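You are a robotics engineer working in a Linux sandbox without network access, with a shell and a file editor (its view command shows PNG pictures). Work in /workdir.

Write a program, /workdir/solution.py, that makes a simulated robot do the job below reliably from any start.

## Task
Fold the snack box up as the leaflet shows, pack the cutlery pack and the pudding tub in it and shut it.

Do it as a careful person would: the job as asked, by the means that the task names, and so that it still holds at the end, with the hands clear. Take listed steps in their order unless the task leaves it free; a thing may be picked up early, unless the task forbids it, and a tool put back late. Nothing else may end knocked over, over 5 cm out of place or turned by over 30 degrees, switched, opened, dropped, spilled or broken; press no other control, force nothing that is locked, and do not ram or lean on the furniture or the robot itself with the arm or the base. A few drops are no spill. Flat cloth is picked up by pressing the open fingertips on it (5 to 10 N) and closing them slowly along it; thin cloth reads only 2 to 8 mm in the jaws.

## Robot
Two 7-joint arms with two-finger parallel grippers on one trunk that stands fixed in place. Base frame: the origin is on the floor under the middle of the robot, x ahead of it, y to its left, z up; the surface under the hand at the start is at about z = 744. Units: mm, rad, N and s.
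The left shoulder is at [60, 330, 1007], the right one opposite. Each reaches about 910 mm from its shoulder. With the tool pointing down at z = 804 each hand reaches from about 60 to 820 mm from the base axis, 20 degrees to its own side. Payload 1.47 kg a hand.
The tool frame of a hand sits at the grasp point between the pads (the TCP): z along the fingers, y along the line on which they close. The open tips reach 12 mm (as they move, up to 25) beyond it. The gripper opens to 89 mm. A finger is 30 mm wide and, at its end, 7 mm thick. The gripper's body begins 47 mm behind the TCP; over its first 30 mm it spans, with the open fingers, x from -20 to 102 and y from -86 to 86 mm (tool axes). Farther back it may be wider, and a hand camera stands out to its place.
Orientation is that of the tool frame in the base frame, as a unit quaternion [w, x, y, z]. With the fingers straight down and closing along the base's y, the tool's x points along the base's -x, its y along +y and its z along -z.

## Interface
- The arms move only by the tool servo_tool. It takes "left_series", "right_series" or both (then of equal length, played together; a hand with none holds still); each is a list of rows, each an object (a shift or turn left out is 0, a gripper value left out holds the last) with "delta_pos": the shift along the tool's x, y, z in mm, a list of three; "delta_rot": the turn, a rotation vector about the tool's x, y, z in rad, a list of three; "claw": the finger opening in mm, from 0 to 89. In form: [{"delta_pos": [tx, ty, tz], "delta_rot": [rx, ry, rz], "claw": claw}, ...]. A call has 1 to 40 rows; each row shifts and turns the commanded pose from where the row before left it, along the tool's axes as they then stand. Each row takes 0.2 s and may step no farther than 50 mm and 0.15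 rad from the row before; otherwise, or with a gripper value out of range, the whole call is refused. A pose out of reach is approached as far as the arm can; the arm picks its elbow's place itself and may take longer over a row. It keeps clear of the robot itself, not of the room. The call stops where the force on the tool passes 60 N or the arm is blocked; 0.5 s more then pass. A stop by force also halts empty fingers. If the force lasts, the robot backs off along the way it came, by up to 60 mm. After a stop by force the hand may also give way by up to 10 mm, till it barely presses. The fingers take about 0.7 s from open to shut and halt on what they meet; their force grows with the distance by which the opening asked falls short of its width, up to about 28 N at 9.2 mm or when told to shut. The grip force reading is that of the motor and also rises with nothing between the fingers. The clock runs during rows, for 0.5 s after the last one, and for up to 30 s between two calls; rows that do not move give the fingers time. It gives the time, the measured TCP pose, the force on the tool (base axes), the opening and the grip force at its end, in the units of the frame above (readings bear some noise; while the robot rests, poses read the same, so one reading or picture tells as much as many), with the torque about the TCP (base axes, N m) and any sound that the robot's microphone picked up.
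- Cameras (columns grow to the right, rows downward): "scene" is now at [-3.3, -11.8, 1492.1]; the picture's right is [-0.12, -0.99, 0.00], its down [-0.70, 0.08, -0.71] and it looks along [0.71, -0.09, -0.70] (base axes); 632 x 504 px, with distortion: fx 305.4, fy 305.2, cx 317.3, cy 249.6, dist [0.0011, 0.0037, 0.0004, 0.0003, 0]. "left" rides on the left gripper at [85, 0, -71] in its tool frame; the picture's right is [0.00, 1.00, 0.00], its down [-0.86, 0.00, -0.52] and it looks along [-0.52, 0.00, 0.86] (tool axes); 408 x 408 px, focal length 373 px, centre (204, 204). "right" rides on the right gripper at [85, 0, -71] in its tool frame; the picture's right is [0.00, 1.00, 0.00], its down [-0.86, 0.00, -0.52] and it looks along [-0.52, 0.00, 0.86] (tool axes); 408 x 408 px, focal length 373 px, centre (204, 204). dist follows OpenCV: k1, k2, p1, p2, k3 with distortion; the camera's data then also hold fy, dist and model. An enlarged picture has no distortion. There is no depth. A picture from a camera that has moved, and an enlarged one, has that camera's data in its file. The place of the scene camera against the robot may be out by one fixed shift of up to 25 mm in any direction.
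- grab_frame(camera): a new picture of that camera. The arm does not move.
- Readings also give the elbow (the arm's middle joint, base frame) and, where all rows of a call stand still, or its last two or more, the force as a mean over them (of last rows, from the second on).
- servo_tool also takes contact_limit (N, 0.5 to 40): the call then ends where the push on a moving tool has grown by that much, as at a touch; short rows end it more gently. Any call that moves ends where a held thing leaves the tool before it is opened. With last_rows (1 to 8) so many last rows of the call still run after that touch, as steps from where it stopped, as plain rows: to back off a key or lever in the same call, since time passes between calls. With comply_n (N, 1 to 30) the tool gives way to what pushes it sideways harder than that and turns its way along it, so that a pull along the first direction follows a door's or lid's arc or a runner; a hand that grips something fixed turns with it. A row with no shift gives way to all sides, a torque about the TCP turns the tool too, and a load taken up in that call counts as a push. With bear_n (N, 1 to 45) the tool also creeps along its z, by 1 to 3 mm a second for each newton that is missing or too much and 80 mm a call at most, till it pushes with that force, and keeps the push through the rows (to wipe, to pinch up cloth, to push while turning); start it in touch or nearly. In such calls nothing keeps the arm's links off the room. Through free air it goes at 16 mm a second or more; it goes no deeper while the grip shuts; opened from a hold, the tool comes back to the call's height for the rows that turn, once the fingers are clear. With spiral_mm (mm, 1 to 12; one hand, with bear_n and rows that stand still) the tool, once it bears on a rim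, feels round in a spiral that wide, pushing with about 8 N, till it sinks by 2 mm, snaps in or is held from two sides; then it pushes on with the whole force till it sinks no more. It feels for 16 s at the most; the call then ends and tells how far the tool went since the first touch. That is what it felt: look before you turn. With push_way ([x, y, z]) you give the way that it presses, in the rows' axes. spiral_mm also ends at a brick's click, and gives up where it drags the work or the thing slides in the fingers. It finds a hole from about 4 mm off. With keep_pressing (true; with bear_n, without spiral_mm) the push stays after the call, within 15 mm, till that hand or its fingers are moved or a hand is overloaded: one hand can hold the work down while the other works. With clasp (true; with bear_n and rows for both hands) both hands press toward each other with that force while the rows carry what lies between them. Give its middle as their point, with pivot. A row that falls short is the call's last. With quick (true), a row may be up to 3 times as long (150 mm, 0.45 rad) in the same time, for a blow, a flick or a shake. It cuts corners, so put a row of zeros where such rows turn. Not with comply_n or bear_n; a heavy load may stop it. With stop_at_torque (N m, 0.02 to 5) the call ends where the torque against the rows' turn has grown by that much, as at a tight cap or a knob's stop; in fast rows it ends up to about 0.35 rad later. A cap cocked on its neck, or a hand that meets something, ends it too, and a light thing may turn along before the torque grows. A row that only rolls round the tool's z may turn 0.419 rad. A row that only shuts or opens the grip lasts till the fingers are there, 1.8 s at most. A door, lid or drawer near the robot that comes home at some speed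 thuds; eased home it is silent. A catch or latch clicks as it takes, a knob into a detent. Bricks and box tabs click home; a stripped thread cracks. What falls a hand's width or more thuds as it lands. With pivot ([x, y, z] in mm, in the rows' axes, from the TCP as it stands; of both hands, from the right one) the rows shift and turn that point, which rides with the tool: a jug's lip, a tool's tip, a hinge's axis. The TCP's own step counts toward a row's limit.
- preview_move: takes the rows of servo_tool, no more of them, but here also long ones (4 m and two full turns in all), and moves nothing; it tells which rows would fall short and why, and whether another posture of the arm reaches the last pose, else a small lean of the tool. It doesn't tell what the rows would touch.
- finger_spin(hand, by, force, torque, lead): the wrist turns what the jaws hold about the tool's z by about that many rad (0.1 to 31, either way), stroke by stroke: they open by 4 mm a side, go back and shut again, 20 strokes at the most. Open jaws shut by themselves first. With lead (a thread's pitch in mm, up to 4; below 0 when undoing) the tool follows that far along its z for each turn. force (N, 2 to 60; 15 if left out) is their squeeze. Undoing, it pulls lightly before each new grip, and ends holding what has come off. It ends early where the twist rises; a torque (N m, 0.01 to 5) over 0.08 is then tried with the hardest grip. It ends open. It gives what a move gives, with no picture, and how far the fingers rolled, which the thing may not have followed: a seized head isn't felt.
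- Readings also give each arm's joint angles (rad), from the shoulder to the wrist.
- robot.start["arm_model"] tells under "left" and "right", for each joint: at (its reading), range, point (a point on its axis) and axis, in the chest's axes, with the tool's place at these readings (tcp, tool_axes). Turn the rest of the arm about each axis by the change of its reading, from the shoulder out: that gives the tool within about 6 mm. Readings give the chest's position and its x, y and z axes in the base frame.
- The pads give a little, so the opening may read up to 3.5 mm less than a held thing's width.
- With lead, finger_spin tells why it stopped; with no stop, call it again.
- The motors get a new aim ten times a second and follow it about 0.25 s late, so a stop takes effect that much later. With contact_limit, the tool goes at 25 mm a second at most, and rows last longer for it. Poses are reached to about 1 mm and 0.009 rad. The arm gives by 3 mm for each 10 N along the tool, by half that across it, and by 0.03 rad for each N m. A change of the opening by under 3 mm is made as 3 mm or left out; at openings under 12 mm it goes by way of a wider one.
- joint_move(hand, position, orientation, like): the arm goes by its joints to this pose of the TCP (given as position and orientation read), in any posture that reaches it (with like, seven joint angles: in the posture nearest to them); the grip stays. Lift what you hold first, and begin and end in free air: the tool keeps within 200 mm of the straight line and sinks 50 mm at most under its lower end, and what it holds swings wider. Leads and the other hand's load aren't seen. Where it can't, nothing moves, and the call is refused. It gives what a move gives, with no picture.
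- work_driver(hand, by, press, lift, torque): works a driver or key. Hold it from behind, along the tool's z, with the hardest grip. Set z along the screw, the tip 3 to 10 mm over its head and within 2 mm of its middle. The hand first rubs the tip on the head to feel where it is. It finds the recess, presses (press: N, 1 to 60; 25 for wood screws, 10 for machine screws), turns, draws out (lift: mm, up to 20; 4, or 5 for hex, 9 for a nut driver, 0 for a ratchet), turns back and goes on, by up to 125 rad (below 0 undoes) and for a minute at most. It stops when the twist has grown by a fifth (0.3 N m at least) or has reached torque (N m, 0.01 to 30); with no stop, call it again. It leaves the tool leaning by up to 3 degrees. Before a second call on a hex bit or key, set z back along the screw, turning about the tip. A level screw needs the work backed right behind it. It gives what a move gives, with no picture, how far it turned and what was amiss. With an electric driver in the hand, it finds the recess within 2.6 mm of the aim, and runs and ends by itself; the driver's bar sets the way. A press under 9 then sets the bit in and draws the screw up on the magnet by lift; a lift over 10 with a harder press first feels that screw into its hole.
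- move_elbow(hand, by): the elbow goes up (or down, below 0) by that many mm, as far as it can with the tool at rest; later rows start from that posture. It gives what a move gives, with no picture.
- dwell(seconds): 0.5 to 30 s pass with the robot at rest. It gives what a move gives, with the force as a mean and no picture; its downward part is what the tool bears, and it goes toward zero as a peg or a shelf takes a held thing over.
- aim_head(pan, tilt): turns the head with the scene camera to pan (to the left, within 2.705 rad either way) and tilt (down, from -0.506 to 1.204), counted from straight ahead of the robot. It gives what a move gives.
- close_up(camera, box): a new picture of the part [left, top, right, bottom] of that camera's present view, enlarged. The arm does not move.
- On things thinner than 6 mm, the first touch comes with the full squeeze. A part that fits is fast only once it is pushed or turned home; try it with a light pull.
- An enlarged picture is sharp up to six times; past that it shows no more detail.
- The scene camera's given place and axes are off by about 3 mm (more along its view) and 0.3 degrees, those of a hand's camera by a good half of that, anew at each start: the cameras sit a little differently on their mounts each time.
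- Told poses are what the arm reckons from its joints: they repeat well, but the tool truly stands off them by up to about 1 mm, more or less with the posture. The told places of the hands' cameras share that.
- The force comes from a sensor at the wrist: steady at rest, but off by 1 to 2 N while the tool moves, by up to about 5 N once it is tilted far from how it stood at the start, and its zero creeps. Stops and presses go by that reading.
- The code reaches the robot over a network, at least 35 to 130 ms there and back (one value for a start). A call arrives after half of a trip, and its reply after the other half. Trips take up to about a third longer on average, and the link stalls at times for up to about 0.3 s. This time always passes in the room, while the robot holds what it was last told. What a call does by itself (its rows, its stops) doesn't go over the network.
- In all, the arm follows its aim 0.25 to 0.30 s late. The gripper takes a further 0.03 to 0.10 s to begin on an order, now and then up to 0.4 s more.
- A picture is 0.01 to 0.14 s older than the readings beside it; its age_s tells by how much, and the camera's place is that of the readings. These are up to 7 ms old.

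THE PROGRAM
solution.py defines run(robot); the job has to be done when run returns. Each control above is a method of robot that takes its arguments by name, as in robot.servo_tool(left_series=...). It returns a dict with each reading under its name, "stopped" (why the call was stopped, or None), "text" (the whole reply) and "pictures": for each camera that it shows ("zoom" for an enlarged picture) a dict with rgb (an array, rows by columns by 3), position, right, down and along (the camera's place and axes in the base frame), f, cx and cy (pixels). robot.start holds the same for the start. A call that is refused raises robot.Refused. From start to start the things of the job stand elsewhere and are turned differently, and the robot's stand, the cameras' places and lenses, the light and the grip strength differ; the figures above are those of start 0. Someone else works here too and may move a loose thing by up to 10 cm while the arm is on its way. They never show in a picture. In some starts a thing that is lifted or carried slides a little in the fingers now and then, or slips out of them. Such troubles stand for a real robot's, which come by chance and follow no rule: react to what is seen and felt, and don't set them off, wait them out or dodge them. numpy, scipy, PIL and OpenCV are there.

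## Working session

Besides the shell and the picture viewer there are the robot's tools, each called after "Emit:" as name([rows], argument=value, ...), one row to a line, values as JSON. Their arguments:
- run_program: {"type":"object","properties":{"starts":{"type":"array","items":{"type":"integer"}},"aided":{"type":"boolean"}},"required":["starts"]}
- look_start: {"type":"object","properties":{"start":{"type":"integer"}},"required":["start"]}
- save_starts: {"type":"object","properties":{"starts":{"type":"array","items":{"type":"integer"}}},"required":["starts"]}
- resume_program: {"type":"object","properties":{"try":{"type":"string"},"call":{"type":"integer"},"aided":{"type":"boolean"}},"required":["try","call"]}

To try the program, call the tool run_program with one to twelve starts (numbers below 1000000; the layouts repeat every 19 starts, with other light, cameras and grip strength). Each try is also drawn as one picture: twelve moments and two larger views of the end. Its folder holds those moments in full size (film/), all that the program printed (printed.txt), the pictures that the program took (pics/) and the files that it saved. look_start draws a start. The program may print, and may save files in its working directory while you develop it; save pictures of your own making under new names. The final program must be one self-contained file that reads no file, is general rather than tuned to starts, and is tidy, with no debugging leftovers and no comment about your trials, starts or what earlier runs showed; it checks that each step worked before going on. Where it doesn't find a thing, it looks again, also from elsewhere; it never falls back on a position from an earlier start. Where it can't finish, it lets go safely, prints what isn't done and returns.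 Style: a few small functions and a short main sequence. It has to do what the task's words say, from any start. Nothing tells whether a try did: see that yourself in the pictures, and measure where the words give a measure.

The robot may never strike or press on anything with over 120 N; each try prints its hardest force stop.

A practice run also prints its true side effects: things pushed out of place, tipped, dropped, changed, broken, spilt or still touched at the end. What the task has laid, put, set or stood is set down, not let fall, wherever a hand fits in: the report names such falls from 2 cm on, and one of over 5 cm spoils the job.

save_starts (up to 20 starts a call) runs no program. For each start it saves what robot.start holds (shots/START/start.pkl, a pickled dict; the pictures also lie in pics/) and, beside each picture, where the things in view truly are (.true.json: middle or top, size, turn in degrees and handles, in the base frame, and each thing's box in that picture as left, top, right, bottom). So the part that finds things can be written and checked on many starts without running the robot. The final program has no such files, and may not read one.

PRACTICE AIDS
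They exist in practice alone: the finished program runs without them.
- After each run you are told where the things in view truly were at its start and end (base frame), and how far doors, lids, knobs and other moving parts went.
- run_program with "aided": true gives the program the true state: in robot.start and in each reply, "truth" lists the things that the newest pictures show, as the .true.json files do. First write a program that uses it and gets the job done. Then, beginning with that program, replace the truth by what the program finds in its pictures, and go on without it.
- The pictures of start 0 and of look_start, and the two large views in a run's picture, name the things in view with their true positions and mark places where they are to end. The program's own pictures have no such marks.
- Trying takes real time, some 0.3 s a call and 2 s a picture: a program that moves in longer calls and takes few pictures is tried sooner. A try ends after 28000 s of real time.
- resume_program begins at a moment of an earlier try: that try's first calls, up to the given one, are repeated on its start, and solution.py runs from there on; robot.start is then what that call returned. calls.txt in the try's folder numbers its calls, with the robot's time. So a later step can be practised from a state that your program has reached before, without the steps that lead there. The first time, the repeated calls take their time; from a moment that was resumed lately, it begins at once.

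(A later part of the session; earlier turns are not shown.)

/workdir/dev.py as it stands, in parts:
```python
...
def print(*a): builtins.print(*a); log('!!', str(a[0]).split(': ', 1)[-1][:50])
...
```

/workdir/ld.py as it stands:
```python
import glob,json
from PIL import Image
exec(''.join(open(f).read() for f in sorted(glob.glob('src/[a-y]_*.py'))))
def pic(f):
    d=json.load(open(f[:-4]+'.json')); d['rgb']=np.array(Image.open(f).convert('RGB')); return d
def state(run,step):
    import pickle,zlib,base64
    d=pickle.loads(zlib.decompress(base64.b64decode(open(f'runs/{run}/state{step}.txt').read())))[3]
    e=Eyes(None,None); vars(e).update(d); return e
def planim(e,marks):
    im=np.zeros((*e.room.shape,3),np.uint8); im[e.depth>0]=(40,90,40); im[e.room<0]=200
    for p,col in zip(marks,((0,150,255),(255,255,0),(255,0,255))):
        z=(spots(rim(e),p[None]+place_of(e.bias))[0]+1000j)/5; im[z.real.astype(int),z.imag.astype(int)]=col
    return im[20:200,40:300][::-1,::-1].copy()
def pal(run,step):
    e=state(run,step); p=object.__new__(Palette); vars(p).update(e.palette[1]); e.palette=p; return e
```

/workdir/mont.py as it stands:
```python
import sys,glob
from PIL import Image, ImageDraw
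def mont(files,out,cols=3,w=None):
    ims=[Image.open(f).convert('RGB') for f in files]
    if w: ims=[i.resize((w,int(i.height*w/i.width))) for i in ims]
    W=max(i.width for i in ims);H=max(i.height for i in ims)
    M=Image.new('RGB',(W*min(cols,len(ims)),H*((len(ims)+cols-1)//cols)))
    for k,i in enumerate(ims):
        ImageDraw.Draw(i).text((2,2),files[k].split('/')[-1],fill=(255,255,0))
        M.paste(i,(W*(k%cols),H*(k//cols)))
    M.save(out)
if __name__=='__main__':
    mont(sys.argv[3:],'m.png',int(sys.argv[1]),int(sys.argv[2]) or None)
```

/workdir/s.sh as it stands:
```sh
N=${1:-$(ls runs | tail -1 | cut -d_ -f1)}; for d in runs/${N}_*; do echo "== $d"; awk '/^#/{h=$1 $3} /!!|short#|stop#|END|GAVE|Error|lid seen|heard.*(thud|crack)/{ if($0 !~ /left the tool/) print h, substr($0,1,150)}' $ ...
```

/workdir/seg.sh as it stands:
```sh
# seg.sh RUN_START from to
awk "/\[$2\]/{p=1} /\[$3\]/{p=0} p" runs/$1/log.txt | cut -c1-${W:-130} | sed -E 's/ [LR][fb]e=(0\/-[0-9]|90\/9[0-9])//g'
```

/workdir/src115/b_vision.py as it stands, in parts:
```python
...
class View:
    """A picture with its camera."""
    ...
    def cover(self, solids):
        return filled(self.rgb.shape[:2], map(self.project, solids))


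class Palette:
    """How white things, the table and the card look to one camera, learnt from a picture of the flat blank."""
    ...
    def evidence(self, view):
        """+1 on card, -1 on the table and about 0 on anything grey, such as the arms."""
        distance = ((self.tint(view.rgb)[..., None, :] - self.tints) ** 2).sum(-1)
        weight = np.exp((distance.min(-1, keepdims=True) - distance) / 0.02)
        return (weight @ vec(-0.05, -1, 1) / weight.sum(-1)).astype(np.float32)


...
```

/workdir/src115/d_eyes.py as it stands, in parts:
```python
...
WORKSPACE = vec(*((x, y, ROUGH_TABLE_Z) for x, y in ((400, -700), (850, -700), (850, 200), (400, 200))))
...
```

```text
truly, parts that move: snack box right outer wall turns from 90 (shut) to 0 (open) degrees: -0 at the start, -0 to 90.6 on the way, 89.6 at the end; snack box right back ear turns from 90 (shut) to 0 (open) degrees: 0 at the start, -1.3 to 151.9 on the way, 89.5 at the end; snack box right wall top turns from 90 (shut) to 0 (open) degrees: 0 at the start, 0 to 103.2 on the way, 88.4 at the end; snack box right inner wall turns from 90 (shut) to 0 (open) degrees: 0 at the start, 0 to 107.2 on the way, 91 at the end; snack box back wall turns from 90 (shut) to 0 (open) degrees: -0 at the start, -0 to 93.7 on the way, 91 at the end; snack box right front ear turns from 90 (shut) to 0 (open) degrees: -0 at the start, -5 to 162.8 on the way, 89.8 at the end; snack box right lid wing turns from 90 (shut) to 0 (open) degrees: 0 at the start, -0.4 to 160 on the way, 95.4 at the end; snack box front wall turns from 90 (shut) to 0 (open) degrees: 0 at the start, 0 to 140.2 on the way, 89.4 at the end

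start 41: the program ran to its end; ended at 959 s after 414 calls; force stops 0; side effects: none; picture: runs/118_start41/film.png
truly, at the start (base frame, mm): snack box middle [547.0, -224.0, 734.0], turned -104.0 degrees; cutlery pack middle [583.0, 107.0, 750.0], turned -34.0 degrees; snack box inside top [551.0, -225.0, 735.0], turned -104.0 degrees; pudding tub middle [720.0, 110.0, 759.0], turned -122.0 degrees; snack box front wall middle [461.0, -203.0, 734.0], turned to 0.0 degrees (shut 90.0, open 0.0); snack box right front ear middle [432.0, -324.0, 734.0], turned to -0.0 degrees (shut 90.0, open 0.0); white kitchen board middle [634.0, 123.0, 737.0], turned -122.0 degrees; snack box right outer wall middle [516.0, -352.0, 734.0], turned to -0.0 degrees (shut 90.0, open 0.0); snack box left front ear middle [492.0, -82.0, 734.0], turned to -0.0 degrees (shut 90.0, open 0.0); snack box right wall top middle [508.0, -385.0, 734.0], turned to -0.0 degrees (shut 90.0, open 0.0); snack box left inner wall middle [595.0, -32.0, 734.0], turned to 0.0 degrees (shut 90.0, open 0.0); snack box right inner wall middle [500.0, -416.0, 734.0], turned to 0.0 degrees (shut 90.0, open 0.0); snack box left wall top middle [587.0, -64.0, 734.0], turned to 0.0 degrees (shut 90.0, open 0.0); snack box left outer wall middle [579.0, -96.0, 734.0], turned to -0.0 degrees (shut 90.0, open 0.0); snack box back wall middle [634.0, -245.0, 734.0], turned to -0.0 degrees (shut 90.0, open 0.0); snack box right back ear middle [603.0, -366.0, 734.0], turned to 0.0 degrees (shut 90.0, open 0.0)
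truly, at the end (base frame, mm): snack box middle [504.0, -206.0, 734.0], turned -100.0 degrees; cutlery pack middle [540.0, -209.0, 744.0], turned -97.0 degrees; pudding tub middle [497.0, -205.0, 753.0], turned -112.0 degrees; white kitchen board middle [634.0, 123.0, 737.0], turned -122.0 degrees; snack box right wall top middle [487.0, -303.0, 797.0], turned to 88.4 degrees (shut 90.0, open 0.0); snack box left wall top middle [520.0, -109.0, 797.0], turned to 88.4 degrees (shut 90.0, open 0.0); snack box right outer wall middle [486.0, -306.0, 766.0], turned to 89.6 degrees (shut 90.0, open 0.0); snack box left outer wall middle [521.0, -107.0, 766.0], turned to 89.6 degrees (shut 90.0, open 0.0); snack box right inner wall middle [487.0, -301.0, 766.0], turned to 91.0 degrees (shut 90.0, open 0.0); snack box right lid wing middle [488.0, -295.0, 771.0], turned to 95.3 degrees (shut 90.0, open 0.0); snack box left inner wall middle [520.0, -112.0, 766.0], turned to 90.9 degrees (shut 90.0, open 0.0); snack box left lid wing middle [518.0, -117.0, 771.0], turned to 94.8 degrees (shut 90.0, open 0.0); snack box lid middle [504.0, -206.0, 794.0], turned to 91.0 degrees (shut 90.0, open 0.0); snack box front wall middle [446.0, -196.0, 765.0], turned to 89.4 degrees (shut 90.0, open 0.0); snack box tuck flap middle [448.0, -197.0, 764.0], turned to 88.6 degrees (shut 90.0, open 0.0); snack box back wall middle [561.0, -216.0, 766.0], turned to 91.0 degrees (shut 90.0, open 0.0)
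truly, parts that move: snack box front wall turns from 90 (shut) to 0 (open) degrees: 0 at the start, 0 to 146.5 on the way, 89.4 at the end; snack box right front ear turns from 90 (shut) to 0 (open) degrees: -0 at the start, -20 to 159.4 on the way, 89.8 at the end; snack box right outer wall turns from 90 (shut) to 0 (open) degrees: -0 at the start, -0 to 90.6 on the way, 89.6 at the end; snack box left front ear turns from 90 (shut) to 0 (open) degrees: -0 at the start, -20 to 157.7 on the way, 89.5 at the end; snack box right wall top turns from 90 (shut) to 0 (open) degrees: -0 at the start, -0 to 101.6 on the way, 88.4 at the end; snack box left inner wall turns from 90 (shut) to 0 (open) degrees: 0 at the start, -0.2 to 106.1 on the way, 90.9 at the end; snack box right inner wall turns from 90 (shut) to 0 (open) degrees: 0 at the start, 0 to 106.1 on the way, 91 at the end; snack box left wall top turns from 90 (shut) to 0 (open) degrees: 0 at the start, -0.3 to 103.4 on the way, 88.4 at the end

start 42: the program ran to its end; ended at 876 s after 395 calls; force stops 0; side effects: none; picture: runs/118_start42/film.png
truly, at the start (base frame, mm): snack box middle [521.0, -176.0, 735.0], turned -95.0 degrees; cutlery pack middle [557.0, 112.0, 750.0], turned -25.0 degrees; snack box inside top [525.0, -177.0, 736.0], turned -95.0 degrees; pudding tub middle [692.0, 136.0, 760.0], turned -113.0 degrees; snack box right wall top middle [505.0, -341.0, 735.0], turned to 0.0 degrees (shut 90.0, open 0.0); snack box right outer wall middle [508.0, -308.0, 735.0], turned to -0.0 degrees (shut 90.0, open 0.0); snack box right inner wall middle [502.0, -373.0, 735.0], turned to 0.0 degrees (shut 90.0, open 0.0); snack box right back ear middle [596.0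, -308.0, 735.0], turned to 0.0 degrees (shut 90.0, open 0.0); snack box right front ear middle [421.0, -292.0, 735.0], turned to -0.0 degrees (shut 90.0, open 0.0); white kitchen board middle [605.0, 135.0, 738.0], turned -113.0 degrees; snack box left inner wall middle [539.0, 21.0, 735.0], turned to 0.0 degrees (shut 90.0, open 0.0); snack box right lid wing middle [688.0, -309.0, 735.0], turned to 0.0 degrees (shut 90.0, open 0.0); snack box back wall middle [610.0, -185.0, 735.0], turned to -0.0 degrees (shut 90.0, open 0.0); snack box left wall top middle [536.0, -12.0, 735.0], turned to 0.0 degrees (shut 90.0, open 0.0); snack box left front ear middle [445.0, -44.0, 735.0], turned to -0.0 degrees (shut 90.0, open 0.0); snack box front wall middle [432.0, -168.0, 735.0], turned to 0.0 degrees (shut 90.0, open 0.0)
truly, at the end (base frame, mm): snack box middle [505.0, -337.0, 735.0], turned -79.0 degrees; cutlery pack middle [534.0, -325.0, 744.0], turned -78.0 degrees; snack box inside top [509.0, -336.0, 736.0], turned -79.0 degrees; pudding tub middle [691.0, 141.0, 760.0], turned -118.0 degrees; snack box left lid wing middle [542.0, -212.0, 856.0], turned to -1.1 degrees (shut 90.0, open 0.0); snack box right lid wing middle [582.0, -440.0, 856.0], turned to 10.1 degrees (shut 90.0, open 0.0); snack box right wall top middle [525.0, -434.0, 797.0], turned to 88.5 degrees (shut 90.0, open 0.0); snack box left wall top middle [486.0, -240.0, 797.0], turned to 88.7 degrees (shut 90.0, open 0.0); snack box right outer wall middle [525.0, -436.0, 766.0], turned to 89.6 degrees (shut 90.0, open 0.0); snack box left outer wall middle [486.0, -238.0, 766.0], turned to 89.6 degrees (shut 90.0, open 0.0); snack box left front ear middle [454.0, -247.0, 765.0], turned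 to 89.5 degrees (shut 90.0, open 0.0); snack box right inner wall middle [524.0, -431.0, 767.0], turned to 90.8 degrees (shut 90.0, open 0.0); snack box tuck flap middle [564.0, -326.0, 940.0], turned to -0.2 degrees (shut 90.0, open 0.0); yellow teacloth middle [586.0, -874.0, 760.0], its own corners [[598.0, -845.0, 735.0], [667.0, -937.0, 735.0], [629.0, -825.0, 735.0], [472.0, -858.0, 735.0]], 17% lying open; snack box lid middle [564.0, -326.0, 854.0], turned to 0.4 degrees (shut 90.0, open 0.0); white kitchen board middle [605.0, 135.0, 738.0], turned -113.0 degrees
truly, parts that move: snack box right wall top turns from 90 (shut) to 0 (open) degrees: 0 at the start, 0 to 103.2 on the way, 88.5 at the end; snack box right outer wall turns from 90 (shut) to 0 (open) degrees: -0 at the start, -0 to 90.6 on the way, 89.6 at the end; snack box right inner wall turns from 90 (shut) to 0 (open) degrees: 0 at the start, 0 to 106.8 on the way, 90.8 at the end; snack box right back ear turns from 90 (shut) to 0 (open) degrees: 0 at the start, -1.3 to 150.7 on the way, 89.5 at the end; snack box right front ear turns from 90 (shut) to 0 (open) degrees: -0 at the start, -0 to 158.9 on the way, 89.5 at the end; snack box left inner wall turns from 90 (shut) to 0 (open) degrees: 0 at the start, -0.2 to 106.7 on the way, 90.8 at the end; snack box right lid wing turns from 90 (shut) to 0 (open) degrees: 0 at the start, 0 to 37.1 on the way, 10.1 at the end; snack box back wall turns from 90 (shut) to 0 (open) degrees: -0 at the start, -0 to 93.2 on the way, 89.5 at the end
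Trying to pack the pudding tub: the pudding tub is caught on the way in.
Trying to pack the pudding tub: the left hand fell short.
Trying to pack the pudding tub: the left hand fell short.

start 43: the program ran to its end; ended at 996 s after 438 calls; force stops 0; side effects: none; picture: runs/118_start43/film.png
truly, at the start (base frame, mm): snack box middle [550.0, -377.0, 751.0], turned -106.0 degrees; cutlery pack middle [693.0, 66.0, 766.0], turned -81.0 degrees; snack box inside top [554.0, -379.0, 752.0], turned -106.0 degrees; pudding tub middle [788.0, -32.0, 776.0], turned -169.0 degrees; snack box front wall middle [464.0, -353.0, 751.0], turned to 0.0 degrees (shut 90.0, open 0.0); snack box right front ear middle [432.0, -473.0, 751.0], turned to -0.0 degrees (shut 90.0, open 0.0); snack box right outer wall middle [514.0, -504.0, 751.0], turned to -0.0 degrees (shut 90.0, open 0.0); snack box right wall top middle [505.0, -537.0, 751.0], turned to -0.0 degrees (shut 90.0, open 0.0); snack box right inner wall middle [496.0, -568.0, 751.0], turned to 0.0 degrees (shut 90.0, open 0.0); snack box back wall middle [636.0, -402.0, 751.0], turned to -0.0 degrees (shut 90.0, open 0.0); snack box left front ear middle [500.0, -234.0, 751.0], turned to -0.0 degrees (shut 90.0, open 0.0); snack box right back ear middle [601.0, -521.0, 751.0], turned to 0.0 degrees (shut 90.0, open 0.0); snack box left outer wall middle [586.0, -251.0, 751.0], turned to -0.0 degrees (shut 90.0, open 0.0); snack box left wall top middle [595.0, -218.0, 751.0], turned to 0.0 degrees (shut 90.0, open 0.0); snack box left back ear middle [669.0, -282.0, 751.0], turned to 0.0 degrees (shut 90.0, open 0.0); snack box lid middle [721.0, -426.0, 751.0], turned to 0.0 degrees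 (shut 90.0, open 0.0)
truly, at the end (base frame, mm): snack box middle [576.0, -226.0, 751.0], turned -94.0 degrees; cutlery pack middle [612.0, -226.0, 760.0], turned -92.0 degrees; pudding tub middle [555.0, -224.0, 770.0], turned -148.0 degrees; snack box left wall top middle [584.0, -128.0, 813.0], turned to 88.7 degrees (shut 90.0, open 0.0); snack box right wall top middle [568.0, -325.0, 813.0], turned to 89.1 degrees (shut 90.0, open 0.0); snack box left outer wall middle [584.0, -126.0, 782.0], turned to 89.6 degrees (shut 90.0, open 0.0); snack box right outer wall middle [568.0, -327.0, 782.0], turned to 89.6 degrees (shut 90.0, open 0.0); snack box left lid wing middle [582.0, -136.0, 788.0], turned to 94.8 degrees (shut 90.0, open 0.0); snack box right inner wall middle [569.0, -322.0, 782.0], turned to 90.2 degrees (shut 90.0, open 0.0); snack box right lid wing middle [568.0, -317.0, 788.0], turned to 94.1 degrees (shut 90.0, open 0.0); white kitchen board middle [739.0, 40.0, 754.0], turned -169.0 degrees; snack box lid middle [576.0, -226.0, 811.0], turned to 91.0 degrees (shut 90.0, open 0.0); snack box front wall middle [517.0, -222.0, 782.0], turned to 89.4 degrees (shut 90.0, open 0.0); snack box tuck flap middle [519.0, -222.0, 781.0], turned to 88.6 degrees (shut 90.0, open 0.0); snack box back wall middle [634.0, -231.0, 782.0], turned to 91.0 degrees (shut 90.0, open 0.0)
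truly, parts that move: snack box front wall turns from 90 (shut) to 0 (open) degrees: 0 at the start, 0 to 140.3 on the way, 89.4 at the end; snack box right front ear turns from 90 (shut) to 0 (open) degrees: -0 at the start, -5.1 to 159.3 on the way, 89.7 at the end; snack box right outer wall turns from 90 (shut) to 0 (open) degrees: -0 at the start, -0 to 90.5 on the way, 89.6 at the end; snack box right wall top turns from 90 (shut) to 0 (open) degrees: -0 at the start, -0 to 103.7 on the way, 89.1 at the end; snack box right inner wall turns from 90 (shut) to 0 (open) degrees: 0 at the start, -0.1 to 106.8 on the way, 90.2 at the end; snack box back wall turns from 90 (shut) to 0 (open) degrees: -0 at the start, -0 to 93.5 on the way, 91 at the end; snack box left front ear turns from 90 (shut) to 0 (open) degrees: -0 at the start, -5.1 to 163.4 on the way, 89.6 at the end; snack box right back ear turns from 90 (shut) to 0 (open) degrees: 0 at the start, -1.2 to 157.4 on the way, 89.7 at the end

start 63: the program ran to its end; ended at 759 s after 406 calls; force stops 0; side effects: snack cutlery broken; picture: runs/118_start63/film.png
truly, at the start (base frame, mm): snack box middle [428.0, -80.0, 743.0], turned -77.0 degrees; cutlery pack middle [473.0, 196.0, 760.0], turned 89.0 degrees; snack box inside top [432.0, -79.0, 744.0], turned -77.0 degrees; pudding tub middle [396.0, 310.0, 768.0], turned 1.0 degrees; white kitchen board middle [432.0, 230.0, 747.0], turned 1.0 degrees; snack box right outer wall middle [457.0, -209.0, 743.0], turned to 0.0 degrees (shut 90.0, open 0.0); snack box right wall top middle [465.0, -242.0, 743.0], turned to -0.0 degrees (shut 90.0, open 0.0); snack box right front ear middle [370.0, -221.0, 743.0], turned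 to -0.0 degrees (shut 90.0, open 0.0); snack box right back ear middle [541.0, -182.0, 743.0], turned to 0.0 degrees (shut 90.0, open 0.0); snack box front wall middle [341.0, -100.0, 743.0], turned to -0.0 degrees (shut 90.0, open 0.0); snack box right inner wall middle [472.0, -274.0, 743.0], turned to -0.0 degrees (shut 90.0, open 0.0); snack box back wall middle [516.0, -61.0, 743.0], turned to 0.0 degrees (shut 90.0, open 0.0); snack box right lid wing middle [629.0, -154.0, 743.0], turned to 0.0 degrees (shut 90.0, open 0.0); snack box lid middle [602.0, -41.0, 743.0], turned to -0.0 degrees (shut 90.0, open 0.0); snack box left outer wall middle [399.0, 48.0, 743.0], turned to 0.0 degrees (shut 90.0, open 0.0); snack box left front ear middle [315.0, 22.0, 743.0], turned to -0.0 degrees (shut 90.0, open 0.0)
truly, at the end (base frame, mm): snack box middle [511.0, -188.0, 743.0], turned -100.0 degrees; cutlery pack middle [467.0, 212.0, 758.0], turned 107.0 degrees; snack box inside top [515.0, -188.0, 744.0], turned -100.0 degrees; pudding tub middle [359.0, 296.0, 768.0], turned 19.0 degrees; snack box left lid wing middle [589.0, -83.0, 864.0], turned to 0.6 degrees (shut 90.0, open 0.0); snack box right lid wing middle [551.0, -312.0, 864.0], turned to 0.4 degrees (shut 90.0, open 0.0); snack box left wall top middle [527.0, -90.0, 805.0], turned to 88.4 degrees (shut 90.0, open 0.0); snack box right wall top middle [494.0, -285.0, 805.0], turned to 89.6 degrees (shut 90.0, open 0.0); white kitchen board middle [418.0, 232.0, 746.0], turned 19.0 degrees; snack box right outer wall middle [494.0, -287.0, 774.0], turned to 89.6 degrees (shut 90.0, open 0.0); snack box left inner wall middle [527.0, -93.0, 774.0], turned to 91.0 degrees (shut 90.0, open 0.0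); snack box right inner wall middle [495.0, -282.0, 774.0], turned to 89.8 degrees (shut 90.0, open 0.0); snack box tuck flap middle [572.0, -198.0, 947.0], turned to -0.3 degrees (shut 90.0, open 0.0); snack box lid middle [570.0, -198.0, 862.0], turned to -0.3 degrees (shut 90.0, open 0.0); leaflet middle [837.0, 23.0, 874.0], turned -78.0 degrees; snack box front wall middle [453.0, -178.0, 773.0], turned to 89.2 degrees (shut 90.0, open 0.0)
truly, parts that move: snack box right outer wall turns from 90 (shut) to 0 (open) degrees: 0 at the start, 0 to 90.7 on the way, 89.6 at the end; snack box right wall top turns from 90 (shut) to 0 (open) degrees: -0 at the start, -0.2 to 103.7 on the way, 89.6 at the end; snack box right front ear turns from 90 (shut) to 0 (open) degrees: -0 at the start, -12.6 to 159.7 on the way, 89.5 at the end; snack box right back ear turns from 90 (shut) to 0 (open) degrees: 0 at the start, -1.3 to 161.4 on the way, 89.5 at the end; snack box front wall turns from 90 (shut) to 0 (open) degrees: -0 at the start, -0 to 144.1 on the way, 89.2 at the end; snack box right inner wall turns from 90 (shut) to 0 (open) degrees: -0 at the start, -0.4 to 107.3 on the way, 89.8 at the end; snack box back wall turns from 90 (shut) to 0 (open) degrees: 0 at the start, 0 to 94 on the way, 89.4 at the end; snack box right lid wing turns from 90 (shut) to 0 (open) degrees: 0 at the start, 0 to 3.9 on the way, 0.4 at the end
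Trying to pack the cutlery pack: the cutlery pack is not in the jaws.
Trying to pack the cutlery pack: the cutlery pack is not in the jaws.
Trying to pack the cutlery pack: the cutlery pack is not in the jaws.

start 45: the program ran to its end; ended at 956 s after 436 calls; force stops 0; side effects: none; picture: runs/118_start45/film.png
truly, at the start (base frame, mm): snack box middle [558.0, -281.0, 737.0], turned -85.0 degrees; cutlery pack middle [785.0, -23.0, 753.0], turned 150.0 degrees; snack box inside top [562.0, -280.0, 738.0], turned -85.0 degrees; pudding tub middle [649.0, -36.0, 763.0], turned 62.0 degrees; snack box left inner wall middle [540.0, -83.0, 737.0], turned to -0.0 degrees (shut 90.0, open 0.0); snack box left wall top middle [543.0, -116.0, 737.0], turned to -0.0 degrees (shut 90.0, open 0.0); snack box front wall middle [469.0, -289.0, 737.0], turned to -0.0 degrees (shut 90.0, open 0.0); snack box left front ear middle [459.0, -165.0, 737.0], turned to -0.0 degrees (shut 90.0, open 0.0); snack box left outer wall middle [546.0, -149.0, 737.0], turned to -0.0 degrees (shut 90.0, open 0.0); snack box right front ear middle [481.0, -413.0, 737.0], turned to -0.0 degrees (shut 90.0, open 0.0); snack box right outer wall middle [570.0, -412.0, 737.0], turned to 0.0 degrees (shut 90.0, open 0.0); snack box left back ear middle [634.0, -149.0, 737.0], turned to 0.0 degrees (shut 90.0, open 0.0); snack box right wall top middle [573.0, -445.0, 737.0], turned to 0.0 degrees (shut 90.0, open 0.0); snack box right inner wall middle [576.0, -478.0, 737.0], turned to 0.0 degrees (shut 90.0, open 0.0); white kitchen board middle [735.0, -42.0, 741.0], turned 62.0 degrees; snack box back wall middle [647.0, -273.0, 737.0], turned to 0.1 degrees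 (shut 90.0, open 0.0)
truly, at the end (base frame, mm): snack box middle [480.0, -308.0, 737.0], turned -99.0 degrees; cutlery pack middle [517.0, -312.0, 746.0], turned 84.0 degrees; pudding tub middle [475.0, -307.0, 756.0], turned 74.0 degrees; snack box right wall top middle [466.0, -406.0, 799.0], turned to 88.5 degrees (shut 90.0, open 0.0); snack box left wall top middle [495.0, -211.0, 799.0], turned to 88.7 degrees (shut 90.0, open 0.0); snack box right outer wall middle [465.0, -408.0, 768.0], turned to 89.6 degrees (shut 90.0, open 0.0); snack box right inner wall middle [466.0, -403.0, 769.0], turned to 90.8 degrees (shut 90.0, open 0.0); snack box right lid wing middle [466.0, -398.0, 774.0], turned to 95.2 degrees (shut 90.0, open 0.0); snack box left outer wall middle [495.0, -208.0, 768.0], turned to 89.6 degrees (shut 90.0, open 0.0); snack box left lid wing middle [493.0, -219.0, 774.0], turned to 94.9 degrees (shut 90.0, open 0.0); white kitchen board middle [702.0, -43.0, 740.0], turned 50.0 degrees; snack box lid middle [480.0, -308.0, 797.0], turned to 91.0 degrees (shut 90.0, open 0.0); snack box front wall middle [422.0, -300.0, 768.0], turned to 89.4 degrees (shut 90.0, open 0.0); snack box tuck flap middle [424.0, -300.0, 767.0], turned to 88.5 degrees (shut 90.0, open 0.0); snack box back wall middle [538.0, -317.0, 768.0], turned to 91.0 degrees (shut 90.0, open 0.0)
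truly, parts that move: snack box left inner wall turns from 90 (shut) to 0 (open) degrees: -0 at the start, -0.3 to 105.7 on the way, 90.6 at the end; snack box left wall top turns from 90 (shut) to 0 (open) degrees: -0 at the start, -0.5 to 103.6 on the way, 88.7 at the end; snack box front wall turns from 90 (shut) to 0 (open) degrees: -0 at the start, -0 to 145.1 on the way, 89.4 at the end; snack box left front ear turns from 90 (shut) to 0 (open) degrees: -0 at the start, -14.7 to 157.2 on the way, 89.5 at the end; snack box left outer wall turns from 90 (shut) to 0 (open) degrees: -0 at the start, -1.2 to 90.5 on the way, 89.6 at the end; snack box right front ear turns from 90 (shut) to 0 (open) degrees: -0 at the start, -14.7 to 158.7 on the way, 89.5 at the end; snack box right outer wall turns from 90 (shut) to 0 (open) degrees: 0 at the start, -0.7 to 90.5 on the way, 89.6 at the end; snack box left back ear turns from 90 (shut) to 0 (open) degrees: 0 at the start, -13.7 to 153.2 on the way, 89.5 at the end

start 67: the program ran to its end; ended at 71 s after 59 calls; force stops 0; side effects: none; picture: runs/118_start67/film.png
truly, at the start (base frame, mm): snack box middle [490.0, -201.0, 739.0], turned -92.0 degrees; cutlery pack middle [656.0, 57.0, 755.0], turned 11.0 degrees; snack box inside top [494.0, -201.0, 740.0], turned -92.0 degrees; pudding tub middle [751.0, 156.0, 764.0], turned -77.0 degrees; snack box right outer wall middle [484.0, -333.0, 739.0], turned to -0.0 degrees (shut 90.0, open 0.0); snack box right wall top middle [483.0, -366.0, 739.0], turned to -0.0 degrees (shut 90.0, open 0.0); snack box right front ear middle [397.0, -321.0, 739.0], turned to -0.0 degrees (shut 90.0, open 0.0); snack box left inner wall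 middle [498.0, -3.0, 739.0], turned to 0.0 degrees (shut 90.0, open 0.0); white kitchen board middle [681.0, 104.0, 742.0], turned -77.0 degrees; snack box right inner wall middle [481.0, -399.0, 739.0], turned to 0.0 degrees (shut 90.0, open 0.0); snack box right back ear middle [572.0, -329.0, 739.0], turned to 0.0 degrees (shut 90.0, open 0.0); snack box front wall middle [401.0, -197.0, 739.0], turned to 0.0 degrees (shut 90.0, open 0.0); snack box left wall top middle [497.0, -36.0, 739.0], turned to 0.0 degrees (shut 90.0, open 0.0); snack box back wall middle [579.0, -205.0, 739.0], turned to -0.0 degrees (shut 90.0, open 0.0); snack box left outer wall middle [496.0, -69.0, 739.0], turned to -0.0 degrees (shut 90.0, open 0.0); snack box right lid wing middle [664.0, -324.0, 739.0], turned to 0.0 degrees (shut 90.0, open 0.0)
truly, at the end (base frame, mm): snack box middle [490.0, -201.0, 739.0], turned -92.0 degrees; cutlery pack middle [656.0, 57.0, 755.0], turned 11.0 degrees; snack box inside top [494.0, -201.0, 740.0], turned -92.0 degrees; pudding tub middle [751.0, 156.0, 764.0], turned -77.0 degrees; snack box left inner wall middle [498.0, -3.0, 739.0], turned to 0.0 degrees (shut 90.0, open 0.0); snack box right inner wall middle [481.0, -399.0, 739.0], turned to 0.0 degrees (shut 90.0, open 0.0); snack box left wall top middle [497.0, -36.0, 739.0], turned to 0.0 degrees (shut 90.0, open 0.0); snack box right wall top middle [483.0, -366.0, 739.0], turned to -0.0 degrees (shut 90.0, open 0.0); snack box left outer wall middle [496.0, -69.0, 739.0], turned to -0.0 degrees (shut 90.0, open 0.0); snack box left front ear middle [407.0, -73.0, 739.0], turned to -0.0 degrees (shut 90.0, open 0.0); snack box right outer wall middle [484.0, -333.0, 739.0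], turned to -0.0 degrees (shut 90.0, open 0.0); snack box right front ear middle [397.0, -321.0, 739.0], turned to -0.0 degrees (shut 90.0, open 0.0); snack box left back ear middle [583.0, -80.0, 739.0], turned to 0.0 degrees (shut 90.0, open 0.0); white kitchen board middle [681.0, 104.0, 742.0], turned -77.0 degrees; snack box right back ear middle [572.0, -329.0, 739.0], turned to 0.0 degrees (shut 90.0, open 0.0); snack box left lid wing middle [674.0, -93.0, 739.0], turned to 0.0 degrees (shut 90.0, open 0.0)
truly, parts that move: snack box right outer wall turns from 90 (shut) to 0 (open) degrees: -0 at the start, -0 to -0 on the way, -0 at the end; snack box right wall top turns from 90 (shut) to 0 (open) degrees: -0 at the start, -0 to -0 on the way, -0 at the end; snack box right front ear turns from 90 (shut) to 0 (open) degrees: -0 at the start, -0 to -0 on the way, -0 at the end; snack box left inner wall turns from 90 (shut) to 0 (open) degrees: 0 at the start, 0 to 0 on the way, 0 at the end; snack box right inner wall turns from 90 (shut) to 0 (open) degrees: 0 at the start, 0 to 0 on the way, 0 at the end; snack box right back ear turns from 90 (shut) to 0 (open) degrees: 0 at the start, 0 to 0 on the way, 0 at the end; snack box front wall turns from 90 (shut) to 0 (open) degrees: 0 at the start, 0 to 0 on the way, 0 at the end; snack box left wall top turns from 90 (shut) to 0 (open) degrees: 0 at the start, 0 to 0 on the way, 0 at the end
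Trying to find the blank: the blank is not in view.
Trying to find the blank: the blank is not in view.
Trying to find the blank: the blank is not in view.

start 51: the program ran to its end; ended at 1045 s after 448 calls; force stops 0; side effects: none; picture: runs/118_start51/film.png
truly, at the start (base frame, mm): snack box middle [571.0, -302.0, 734.0], turned -168.0 degrees; cutlery pack middle [478.0, 179.0, 750.0], turned -108.0 degrees; snack box inside top [572.0, -306.0, 735.0], turned -168.0 degrees; pudding tub middle [518.0, 48.0, 759.0], turned 164.0 degrees; snack box right back ear middle [467.0, -413.0, 734.0], turned to 0.0 degrees (shut 90.0, open 0.0); snack box right outer wall middle [442.0, -329.0, 734.0], turned to -0.0 degrees (shut 90.0, open 0.0); snack box back wall middle [589.0, -390.0, 734.0], turned to -0.0 degrees (shut 90.0, open 0.0); snack box right wall top middle [409.0, -335.0, 734.0], turned to -0.0 degrees (shut 90.0, open 0.0); snack box right lid wing middle [494.0, -501.0, 734.0], turned to 0.0 degrees (shut 90.0, open 0.0); snack box right inner wall middle [377.0, -342.0, 734.0], turned to -0.0 degrees (shut 90.0, open 0.0); snack box lid middle [607.0, -476.0, 734.0], turned to 0.0 degrees (shut 90.0, open 0.0); snack box right front ear middle [432.0, -241.0, 734.0], turned to -0.0 degrees (shut 90.0, open 0.0); snack box front wall middle [553.0, -215.0, 734.0], turned to 0.0 degrees (shut 90.0, open 0.0); snack box left back ear middle [711.0, -363.0, 734.0], turned to 0.0 degrees (shut 90.0, open 0.0); snack box tuck flap middle [624.0, -560.0, 734.0], turned to -0.0 degrees (shut 90.0, open 0.0); snack box left outer wall middle [701.0, -276.0, 734.0], turned to -0.0 degrees (shut 90.0, open 0.0)
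truly, at the end (base frame, mm): snack box middle [513.0, -278.0, 734.0], turned -99.0 degrees; cutlery pack middle [549.0, -283.0, 744.0], turned -97.0 degrees; pudding tub middle [506.0, -275.0, 753.0], turned -175.0 degrees; white kitchen board middle [507.0, 134.0, 737.0], turned 164.0 degrees; snack box left wall top middle [529.0, -181.0, 797.0], turned to 88.5 degrees (shut 90.0, open 0.0); snack box right wall top middle [497.0, -376.0, 797.0], turned to 88.3 degrees (shut 90.0, open 0.0); snack box left outer wall middle [529.0, -179.0, 766.0], turned to 89.6 degrees (shut 90.0, open 0.0); snack box right outer wall middle [496.0, -378.0, 766.0], turned to 89.6 degrees (shut 90.0, open 0.0); snack box left lid wing middle [527.0, -189.0, 771.0], turned to 94.8 degrees (shut 90.0, open 0.0); snack box right inner wall middle [497.0, -373.0, 766.0], turned to 91.0 degrees (shut 90.0, open 0.0); snack box right lid wing middle [498.0, -367.0, 771.0], turned to 95.7 degrees (shut 90.0, open 0.0); snack box lid middle [513.0, -278.0, 794.0], turned to 91.0 degrees (shut 90.0, open 0.0); snack box front wall middle [455.0, -269.0, 765.0], turned to 89.4 degrees (shut 90.0, open 0.0); snack box tuck flap middle [457.0, -269.0, 764.0], turned to 88.6 degrees (shut 90.0, open 0.0); snack box back wall middle [570.0, -288.0, 766.0], turned to 91.0 degrees (shut 90.0, open 0.0); yellow teacloth middle [694.0, -860.0, 759.0], its own corners [[700.0, -829.0, 734.0], [784.0, -909.0, 734.0], [728.0, -805.0, 734.0], [578.0, -863.0, 734.0]], 17% lying open
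truly, parts that move: snack box right back ear turns from 90 (shut) to 0 (open) degrees: 0 at the start, -1.3 to 156.9 on the way, 89.7 at the end; snack box right outer wall turns from 90 (shut) to 0 (open) degrees: -0 at the start, -0 to 90.7 on the way, 89.6 at the end; snack box back wall turns from 90 (shut) to 0 (open) degrees: -0 at the start, -0 to 93.8 on the way, 91 at the end; snack box right wall top turns from 90 (shut) to 0 (open) degrees: -0 at the start, -0.3 to 103.1 on the way, 88.3 at the end; snack box right lid wing turns from 90 (shut) to 0 (open) degrees: 0 at the start, 0 to 160.3 on the way, 95.7 at the end; snack box right inner wall turns from 90 (shut) to 0 (open) degrees: -0 at the start, -0.2 to 107.5 on the way, 91 at the end; snack box lid turns from 90 (shut) to 0 (open) degrees: 0 at the start, -2.2 to 91 on the way, 91 at the end; snack box right front ear turns from 90 (shut) to 0 (open) degrees: -0 at the start, -11.6 to 162.6 on the way, 89.7 at the end

start 52: the program ran to its end; ended at 1064 s after 480 calls; force stops 0; side effects: none; picture: runs/118_start52/film.png
truly, at the start (base frame, mm): snack box middle [593.0, -206.0, 749.0], turned -66.0 degrees; cutlery pack middle [722.0, 286.0, 764.0], turned 115.0 degrees; snack box inside top [597.0, -204.0, 750.0], turned -66.0 degrees; pudding tub middle [603.0, 354.0, 774.0], turned 27.0 degrees; snack box left front ear middle [462.0, -128.0, 749.0], turned to -0.0 degrees (shut 90.0, open 0.0); snack box front wall middle [511.0, -242.0, 749.0], turned to 0.0 degrees (shut 90.0, open 0.0); snack box left outer wall middle [539.0, -85.0, 749.0], turned to -0.0 degrees (shut 90.0, open 0.0); snack box left wall top middle [525.0, -55.0, 749.0],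 turned to 0.0 degrees (shut 90.0, open 0.0); snack box left inner wall middle [512.0, -25.0, 749.0], turned to 0.0 degrees (shut 90.0, open 0.0); snack box left back ear middle [622.0, -56.0, 749.0], turned to 0.0 degrees (shut 90.0, open 0.0); snack box right front ear middle [564.0, -355.0, 749.0], turned to -0.0 degrees (shut 90.0, open 0.0); snack box back wall middle [675.0, -169.0, 749.0], turned to -0.0 degrees (shut 90.0, open 0.0); white kitchen board middle [671.0, 299.0, 752.0], turned 27.0 degrees; snack box right outer wall middle [647.0, -326.0, 749.0], turned to -0.0 degrees (shut 90.0, open 0.0); snack box right wall top middle [661.0, -356.0, 749.0], turned to -0.0 degrees (shut 90.0, open 0.0); snack box left lid wing middle [709.0, -26.0, 749.0], turned to 0.0 degrees (shut 90.0, open 0.0)
truly, at the end (base frame, mm): snack box middle [564.0, -159.0, 749.0], turned -99.0 degrees; cutlery pack middle [598.0, -161.0, 758.0], turned 84.0 degrees; pudding tub middle [557.0, -157.0, 768.0], turned 16.0 degrees; snack box left wall top middle [579.0, -61.0, 811.0], turned to 88.8 degrees (shut 90.0, open 0.0); snack box right wall top middle [548.0, -256.0, 811.0], turned to 88.3 degrees (shut 90.0, open 0.0); snack box left outer wall middle [580.0, -59.0, 780.0], turned to 89.6 degrees (shut 90.0, open 0.0); snack box right outer wall middle [548.0, -258.0, 780.0], turned to 89.6 degrees (shut 90.0, open 0.0); snack box left inner wall middle [579.0, -64.0, 781.0], turned to 90.8 degrees (shut 90.0, open 0.0); snack box left lid wing middle [577.0, -69.0, 786.0], turned to 95.2 degrees (shut 90.0, open 0.0); snack box right inner wall middle [549.0, -253.0, 781.0], turned to 91.1 degrees (shut 90.0, open 0.0); snack box right lid wing middle [549.0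, -248.0, 786.0], turned to 95.6 degrees (shut 90.0, open 0.0); white kitchen board middle [671.0, 299.0, 752.0], turned 27.0 degrees; snack box lid middle [564.0, -159.0, 809.0], turned to 91.0 degrees (shut 90.0, open 0.0); snack box front wall middle [506.0, -149.0, 780.0], turned to 89.4 degrees (shut 90.0, open 0.0); snack box tuck flap middle [508.0, -150.0, 779.0], turned to 88.6 degrees (shut 90.0, open 0.0); snack box back wall middle [621.0, -168.0, 780.0], turned to 91.0 degrees (shut 90.0, open 0.0)
truly, parts that move: snack box left front ear turns from 90 (shut) to 0 (open) degrees: -0 at the start, -7.9 to 160.1 on the way, 89.5 at the end; snack box front wall turns from 90 (shut) to 0 (open) degrees: 0 at the start, 0 to 141.8 on the way, 89.4 at the end; snack box left outer wall turns from 90 (shut) to 0 (open) degrees: -0 at the start, -1.4 to 90.6 on the way, 89.6 at the end; snack box left wall top turns from 90 (shut) to 0 (open) degrees: 0 at the start, -0.3 to 103.1 on the way, 88.8 at the end; snack box left inner wall turns from 90 (shut) to 0 (open) degrees: 0 at the start, -0.1 to 107.3 on the way, 90.8 at the end; snack box left back ear turns from 90 (shut) to 0 (open) degrees: 0 at the start, -10.3 to 158 on the way, 89.5 at the end; snack box right front ear turns from 90 (shut) to 0 (open) degrees: -0 at the start, -7.9 to 158.2 on the way, 90 at the end; snack box back wall turns from 90 (shut) to 0 (open) degrees: -0 at the start, -0 to 92.9 on the way, 91 at the end
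Trying to pack the pudding tub: the pudding tub is not in the jaws.
```

```bash
cd /workdir; sh s.sh 118 | grep -v "END\|lid seen\|^==" | cut -c1-170; sh seg.sh 118_start42 12 15; sed -n '/^27[0-9] /p;/^28[0-9] /p' runs/118_start39/calls.txt | tr '\n' ';'; ls runs/118_start63/pics | grep left | tail -4; ls runs/118_start39/pics | grep left | tail -3; ls runs/118_start67/pics | head
```

```text
#251[12] !! the cutlery pack is not in the jaws.
#251[12] !! the cutlery pack is not in the jaws.
#251[12] !! the cutlery pack is not in the jaws.
#251[12] GAVE UP
#307[14] !! the pudding tub is caught on the way in.
#307[14]   short#353 carry_in+6 [  0. -34. 114.] [ 30. -38. 113.] [ 1.3  1.3 -0.4  0.5 -0.1  1.3  1.3] [ 172.   57. 1043.] [ 0.  1. -1.] t: 793.6
#307[14]   short#354 carry_in+6 [  0. -34. 114.] [ 30. -38. 114.] [ 1.2  1.3 -0.4  0.5 -0.1  1.3  1.3] [ 173.   57. 1040.] [ 0.  1. -1.] t: 794.4
#307[14]   short#355 carry_in+6 [  0. -34. 114.] [ 29. -38. 114.] [ 1.2  1.3 -0.4  0.5 -0.1  1.3  1.3] [ 173.   57. 1040.] [ 0.  1. -1.] t: 795.2
#307[14] !! the left hand fell short.
#307[14]   short#383 carry_in+6 [ -0. -34. 114.] [ 29. -38. 114.] [ 1.3  1.3 -0.6  0.4  0.1  1.3  1.3] [ 177.   57. 1031.] [ 0.  1. -2.] t: 848.7
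#307[14]   short#384 carry_in+6 [ -0. -34. 114.] [ 29. -38. 114.] [ 1.3  1.3 -0.6  0.5  0.1  1.3  1.3] [ 173.   56. 1038.] [-0.  1. -2.] t: 849.5
#307[14]   short#385 carry_in+6 [ -0. -34. 114.] [ 28. -38. 114.] [ 1.3  1.3 -0.6  0.4  0.1  1.3  1.3] [ 176.   57. 1032.] [ 0.  1. -1.] t: 850.4
#307[14] !! the left hand fell short.
#307[14] GAVE UP
#310[14] !! the pudding tub is not in the jaws.
#297[12]   heard#324 pick_up+14 crack [1, 0]
#297[12] !! the cutlery pack is not in the jaws.
#297[12] !! the cutlery pack is not in the jaws.
#297[12] !! the cutlery pack is not in the jaws.
#297[12] GAVE UP
#0[0] !! the blank is not in view.
#0[0] !! the blank is not in view.
#0[0] !! the blank is not in view.
#0[0] GAVE UP
#265 t=643 [12] pack the cutlery pack
  in box None [-325.   -2.   16.] 78
  box 486 -205 -102.8 err -3.3 0.9 -0.8 z-0.3 back=90/89
  box 486 -205 -102.8 err -3.5 1.0 -0.8 z-0.3 back=90 Rw=0/10
  in box [  1. -13.] [ 1. -9. 10.] 1
#291 t=683 [13] make room for the tub
  in box [ 0. 31.] [ 0. 36. 10.] 3
#307 t=717 [14] pack the pudding tub
  in box None [-378.  125.   26.] -10
  box 486 -205 -102.8 err -3.5 0.9 -0.8 z-0.3 back=90/90
!! the pudding tub is caught on the way in.
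  box 502 -337 -80.2 err -3.4 0.0 -1.3 z-0.3 back=90/90 Rw=0/10
  in box None [-437.  269.   26.] -38
  box 502 -337 -80.4 err -3.5 0.3 -1.4 z-0.3 back=90/90
  short#353 carry_in+6 [  0. -34. 114.] [ 30. -38. 113.] [ 1.3  1.3 -0.4  0.5 -0.1  1.3  1.3] [ 172.   57. 1043.] [ 0.  1. -1.] t:
  short#354 carry_in+6 [  0. -34. 114.] [ 30. -38. 114.] [ 1.2  1.3 -0.4  0.5 -0.1  1.3  1.3] [ 173.   57. 1040.] [ 0.  1. -1.] t:
  short#355 carry_in+6 [  0. -34. 114.] [ 29. -38. 114.] [ 1.2  1.3 -0.4  0.5 -0.1  1.3  1.3] [ 173.   57. 1040.] [ 0.  1. -1.] t:
!! the left hand fell short.
  box 502 -337 -80.6 err -3.3 0.2 -1.7 z-0.3 back=90 Rw=0/10
  in box None [-438.  264.   26.] -37
  box 502 -337 -80.3 err -3.5 0.3 -1.3 z-0.3 back=90/90
  short#383 carry_in+6 [ -0. -34. 114.] [ 29. -38. 114.] [ 1.3  1.3 -0.6  0.4  0.1  1.3  1.3] [ 177.   57. 1031.] [ 0.  1. -2.] t:
  short#384 carry_in+6 [ -0. -34. 114.] [ 29. -38. 114.] [ 1.3  1.3 -0.6  0.5  0.1  1.3  1.3] [ 173.   56. 1038.] [-0.  1. -2.] t:
  short#385 carry_in+6 [ -0. -34. 114.] [ 28. -38. 114.] [ 1.3  1.3 -0.6  0.4  0.1  1.3  1.3] [ 176.   57. 1032.] [ 0.  1. -1.] t:
!! the left hand fell short.
GAVE UP
270 627.8 s servo_tool;271 628.6 s joint_move;272 628.7 s close_up;273 628.9 s close_up;274 629.0 s close_up;275 630.5 s joint_move;276 632.2 s joint_move;277 632.2 s close_up;278 633.1 s joint_move;279 635.9 s servo_tool;280 637.2 s joint_move;281 640.4 s servo_tool;282 640.4 s grab_frame;283 642.8 s servo_tool;284 644.8 s servo_tool;285 646.0 s servo_tool;286 647.0 s servo_tool;287 649.2 s servo_tool;288 650.1 s servo_tool;289 652.1 s servo_tool;402_left.json
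402_left.png
440_left.json
440_left.png
323_left.png
346_left.json
346_left.png
000_left.json
000_left.png
000_right.json
000_right.png
000_scene.json
000_scene.png
005_scene.json
005_scene.png
006_scene.json
006_scene.png
```

```bash
cd /workdir && cat > t19.py <<'E'
from ld import *
v=View(pic('runs/118_start67/pics/005_scene.png')); p=Palette(v,v.cover([WORKSPACE])>0); print(p.tints,p.white,p.floor)
ev=p.evidence(v); Image.fromarray(np.hstack([v.rgb,np.dstack([(ev+1)*127]*3)]).astype(np.uint8)).save('m0.png')
E
python3 t19.py; python3 mont.py 4 300 runs/118_start63/pics/{3,4}*_left.png runs/118_start39/pics/323_left.png
```

```text
[[ 0.          0.        ]
 [-0.47453037  0.11585054]
 [ 0.10075158 -0.0850156 ]] [1.03459934 1.         0.8789851 ] 6.1026297
```

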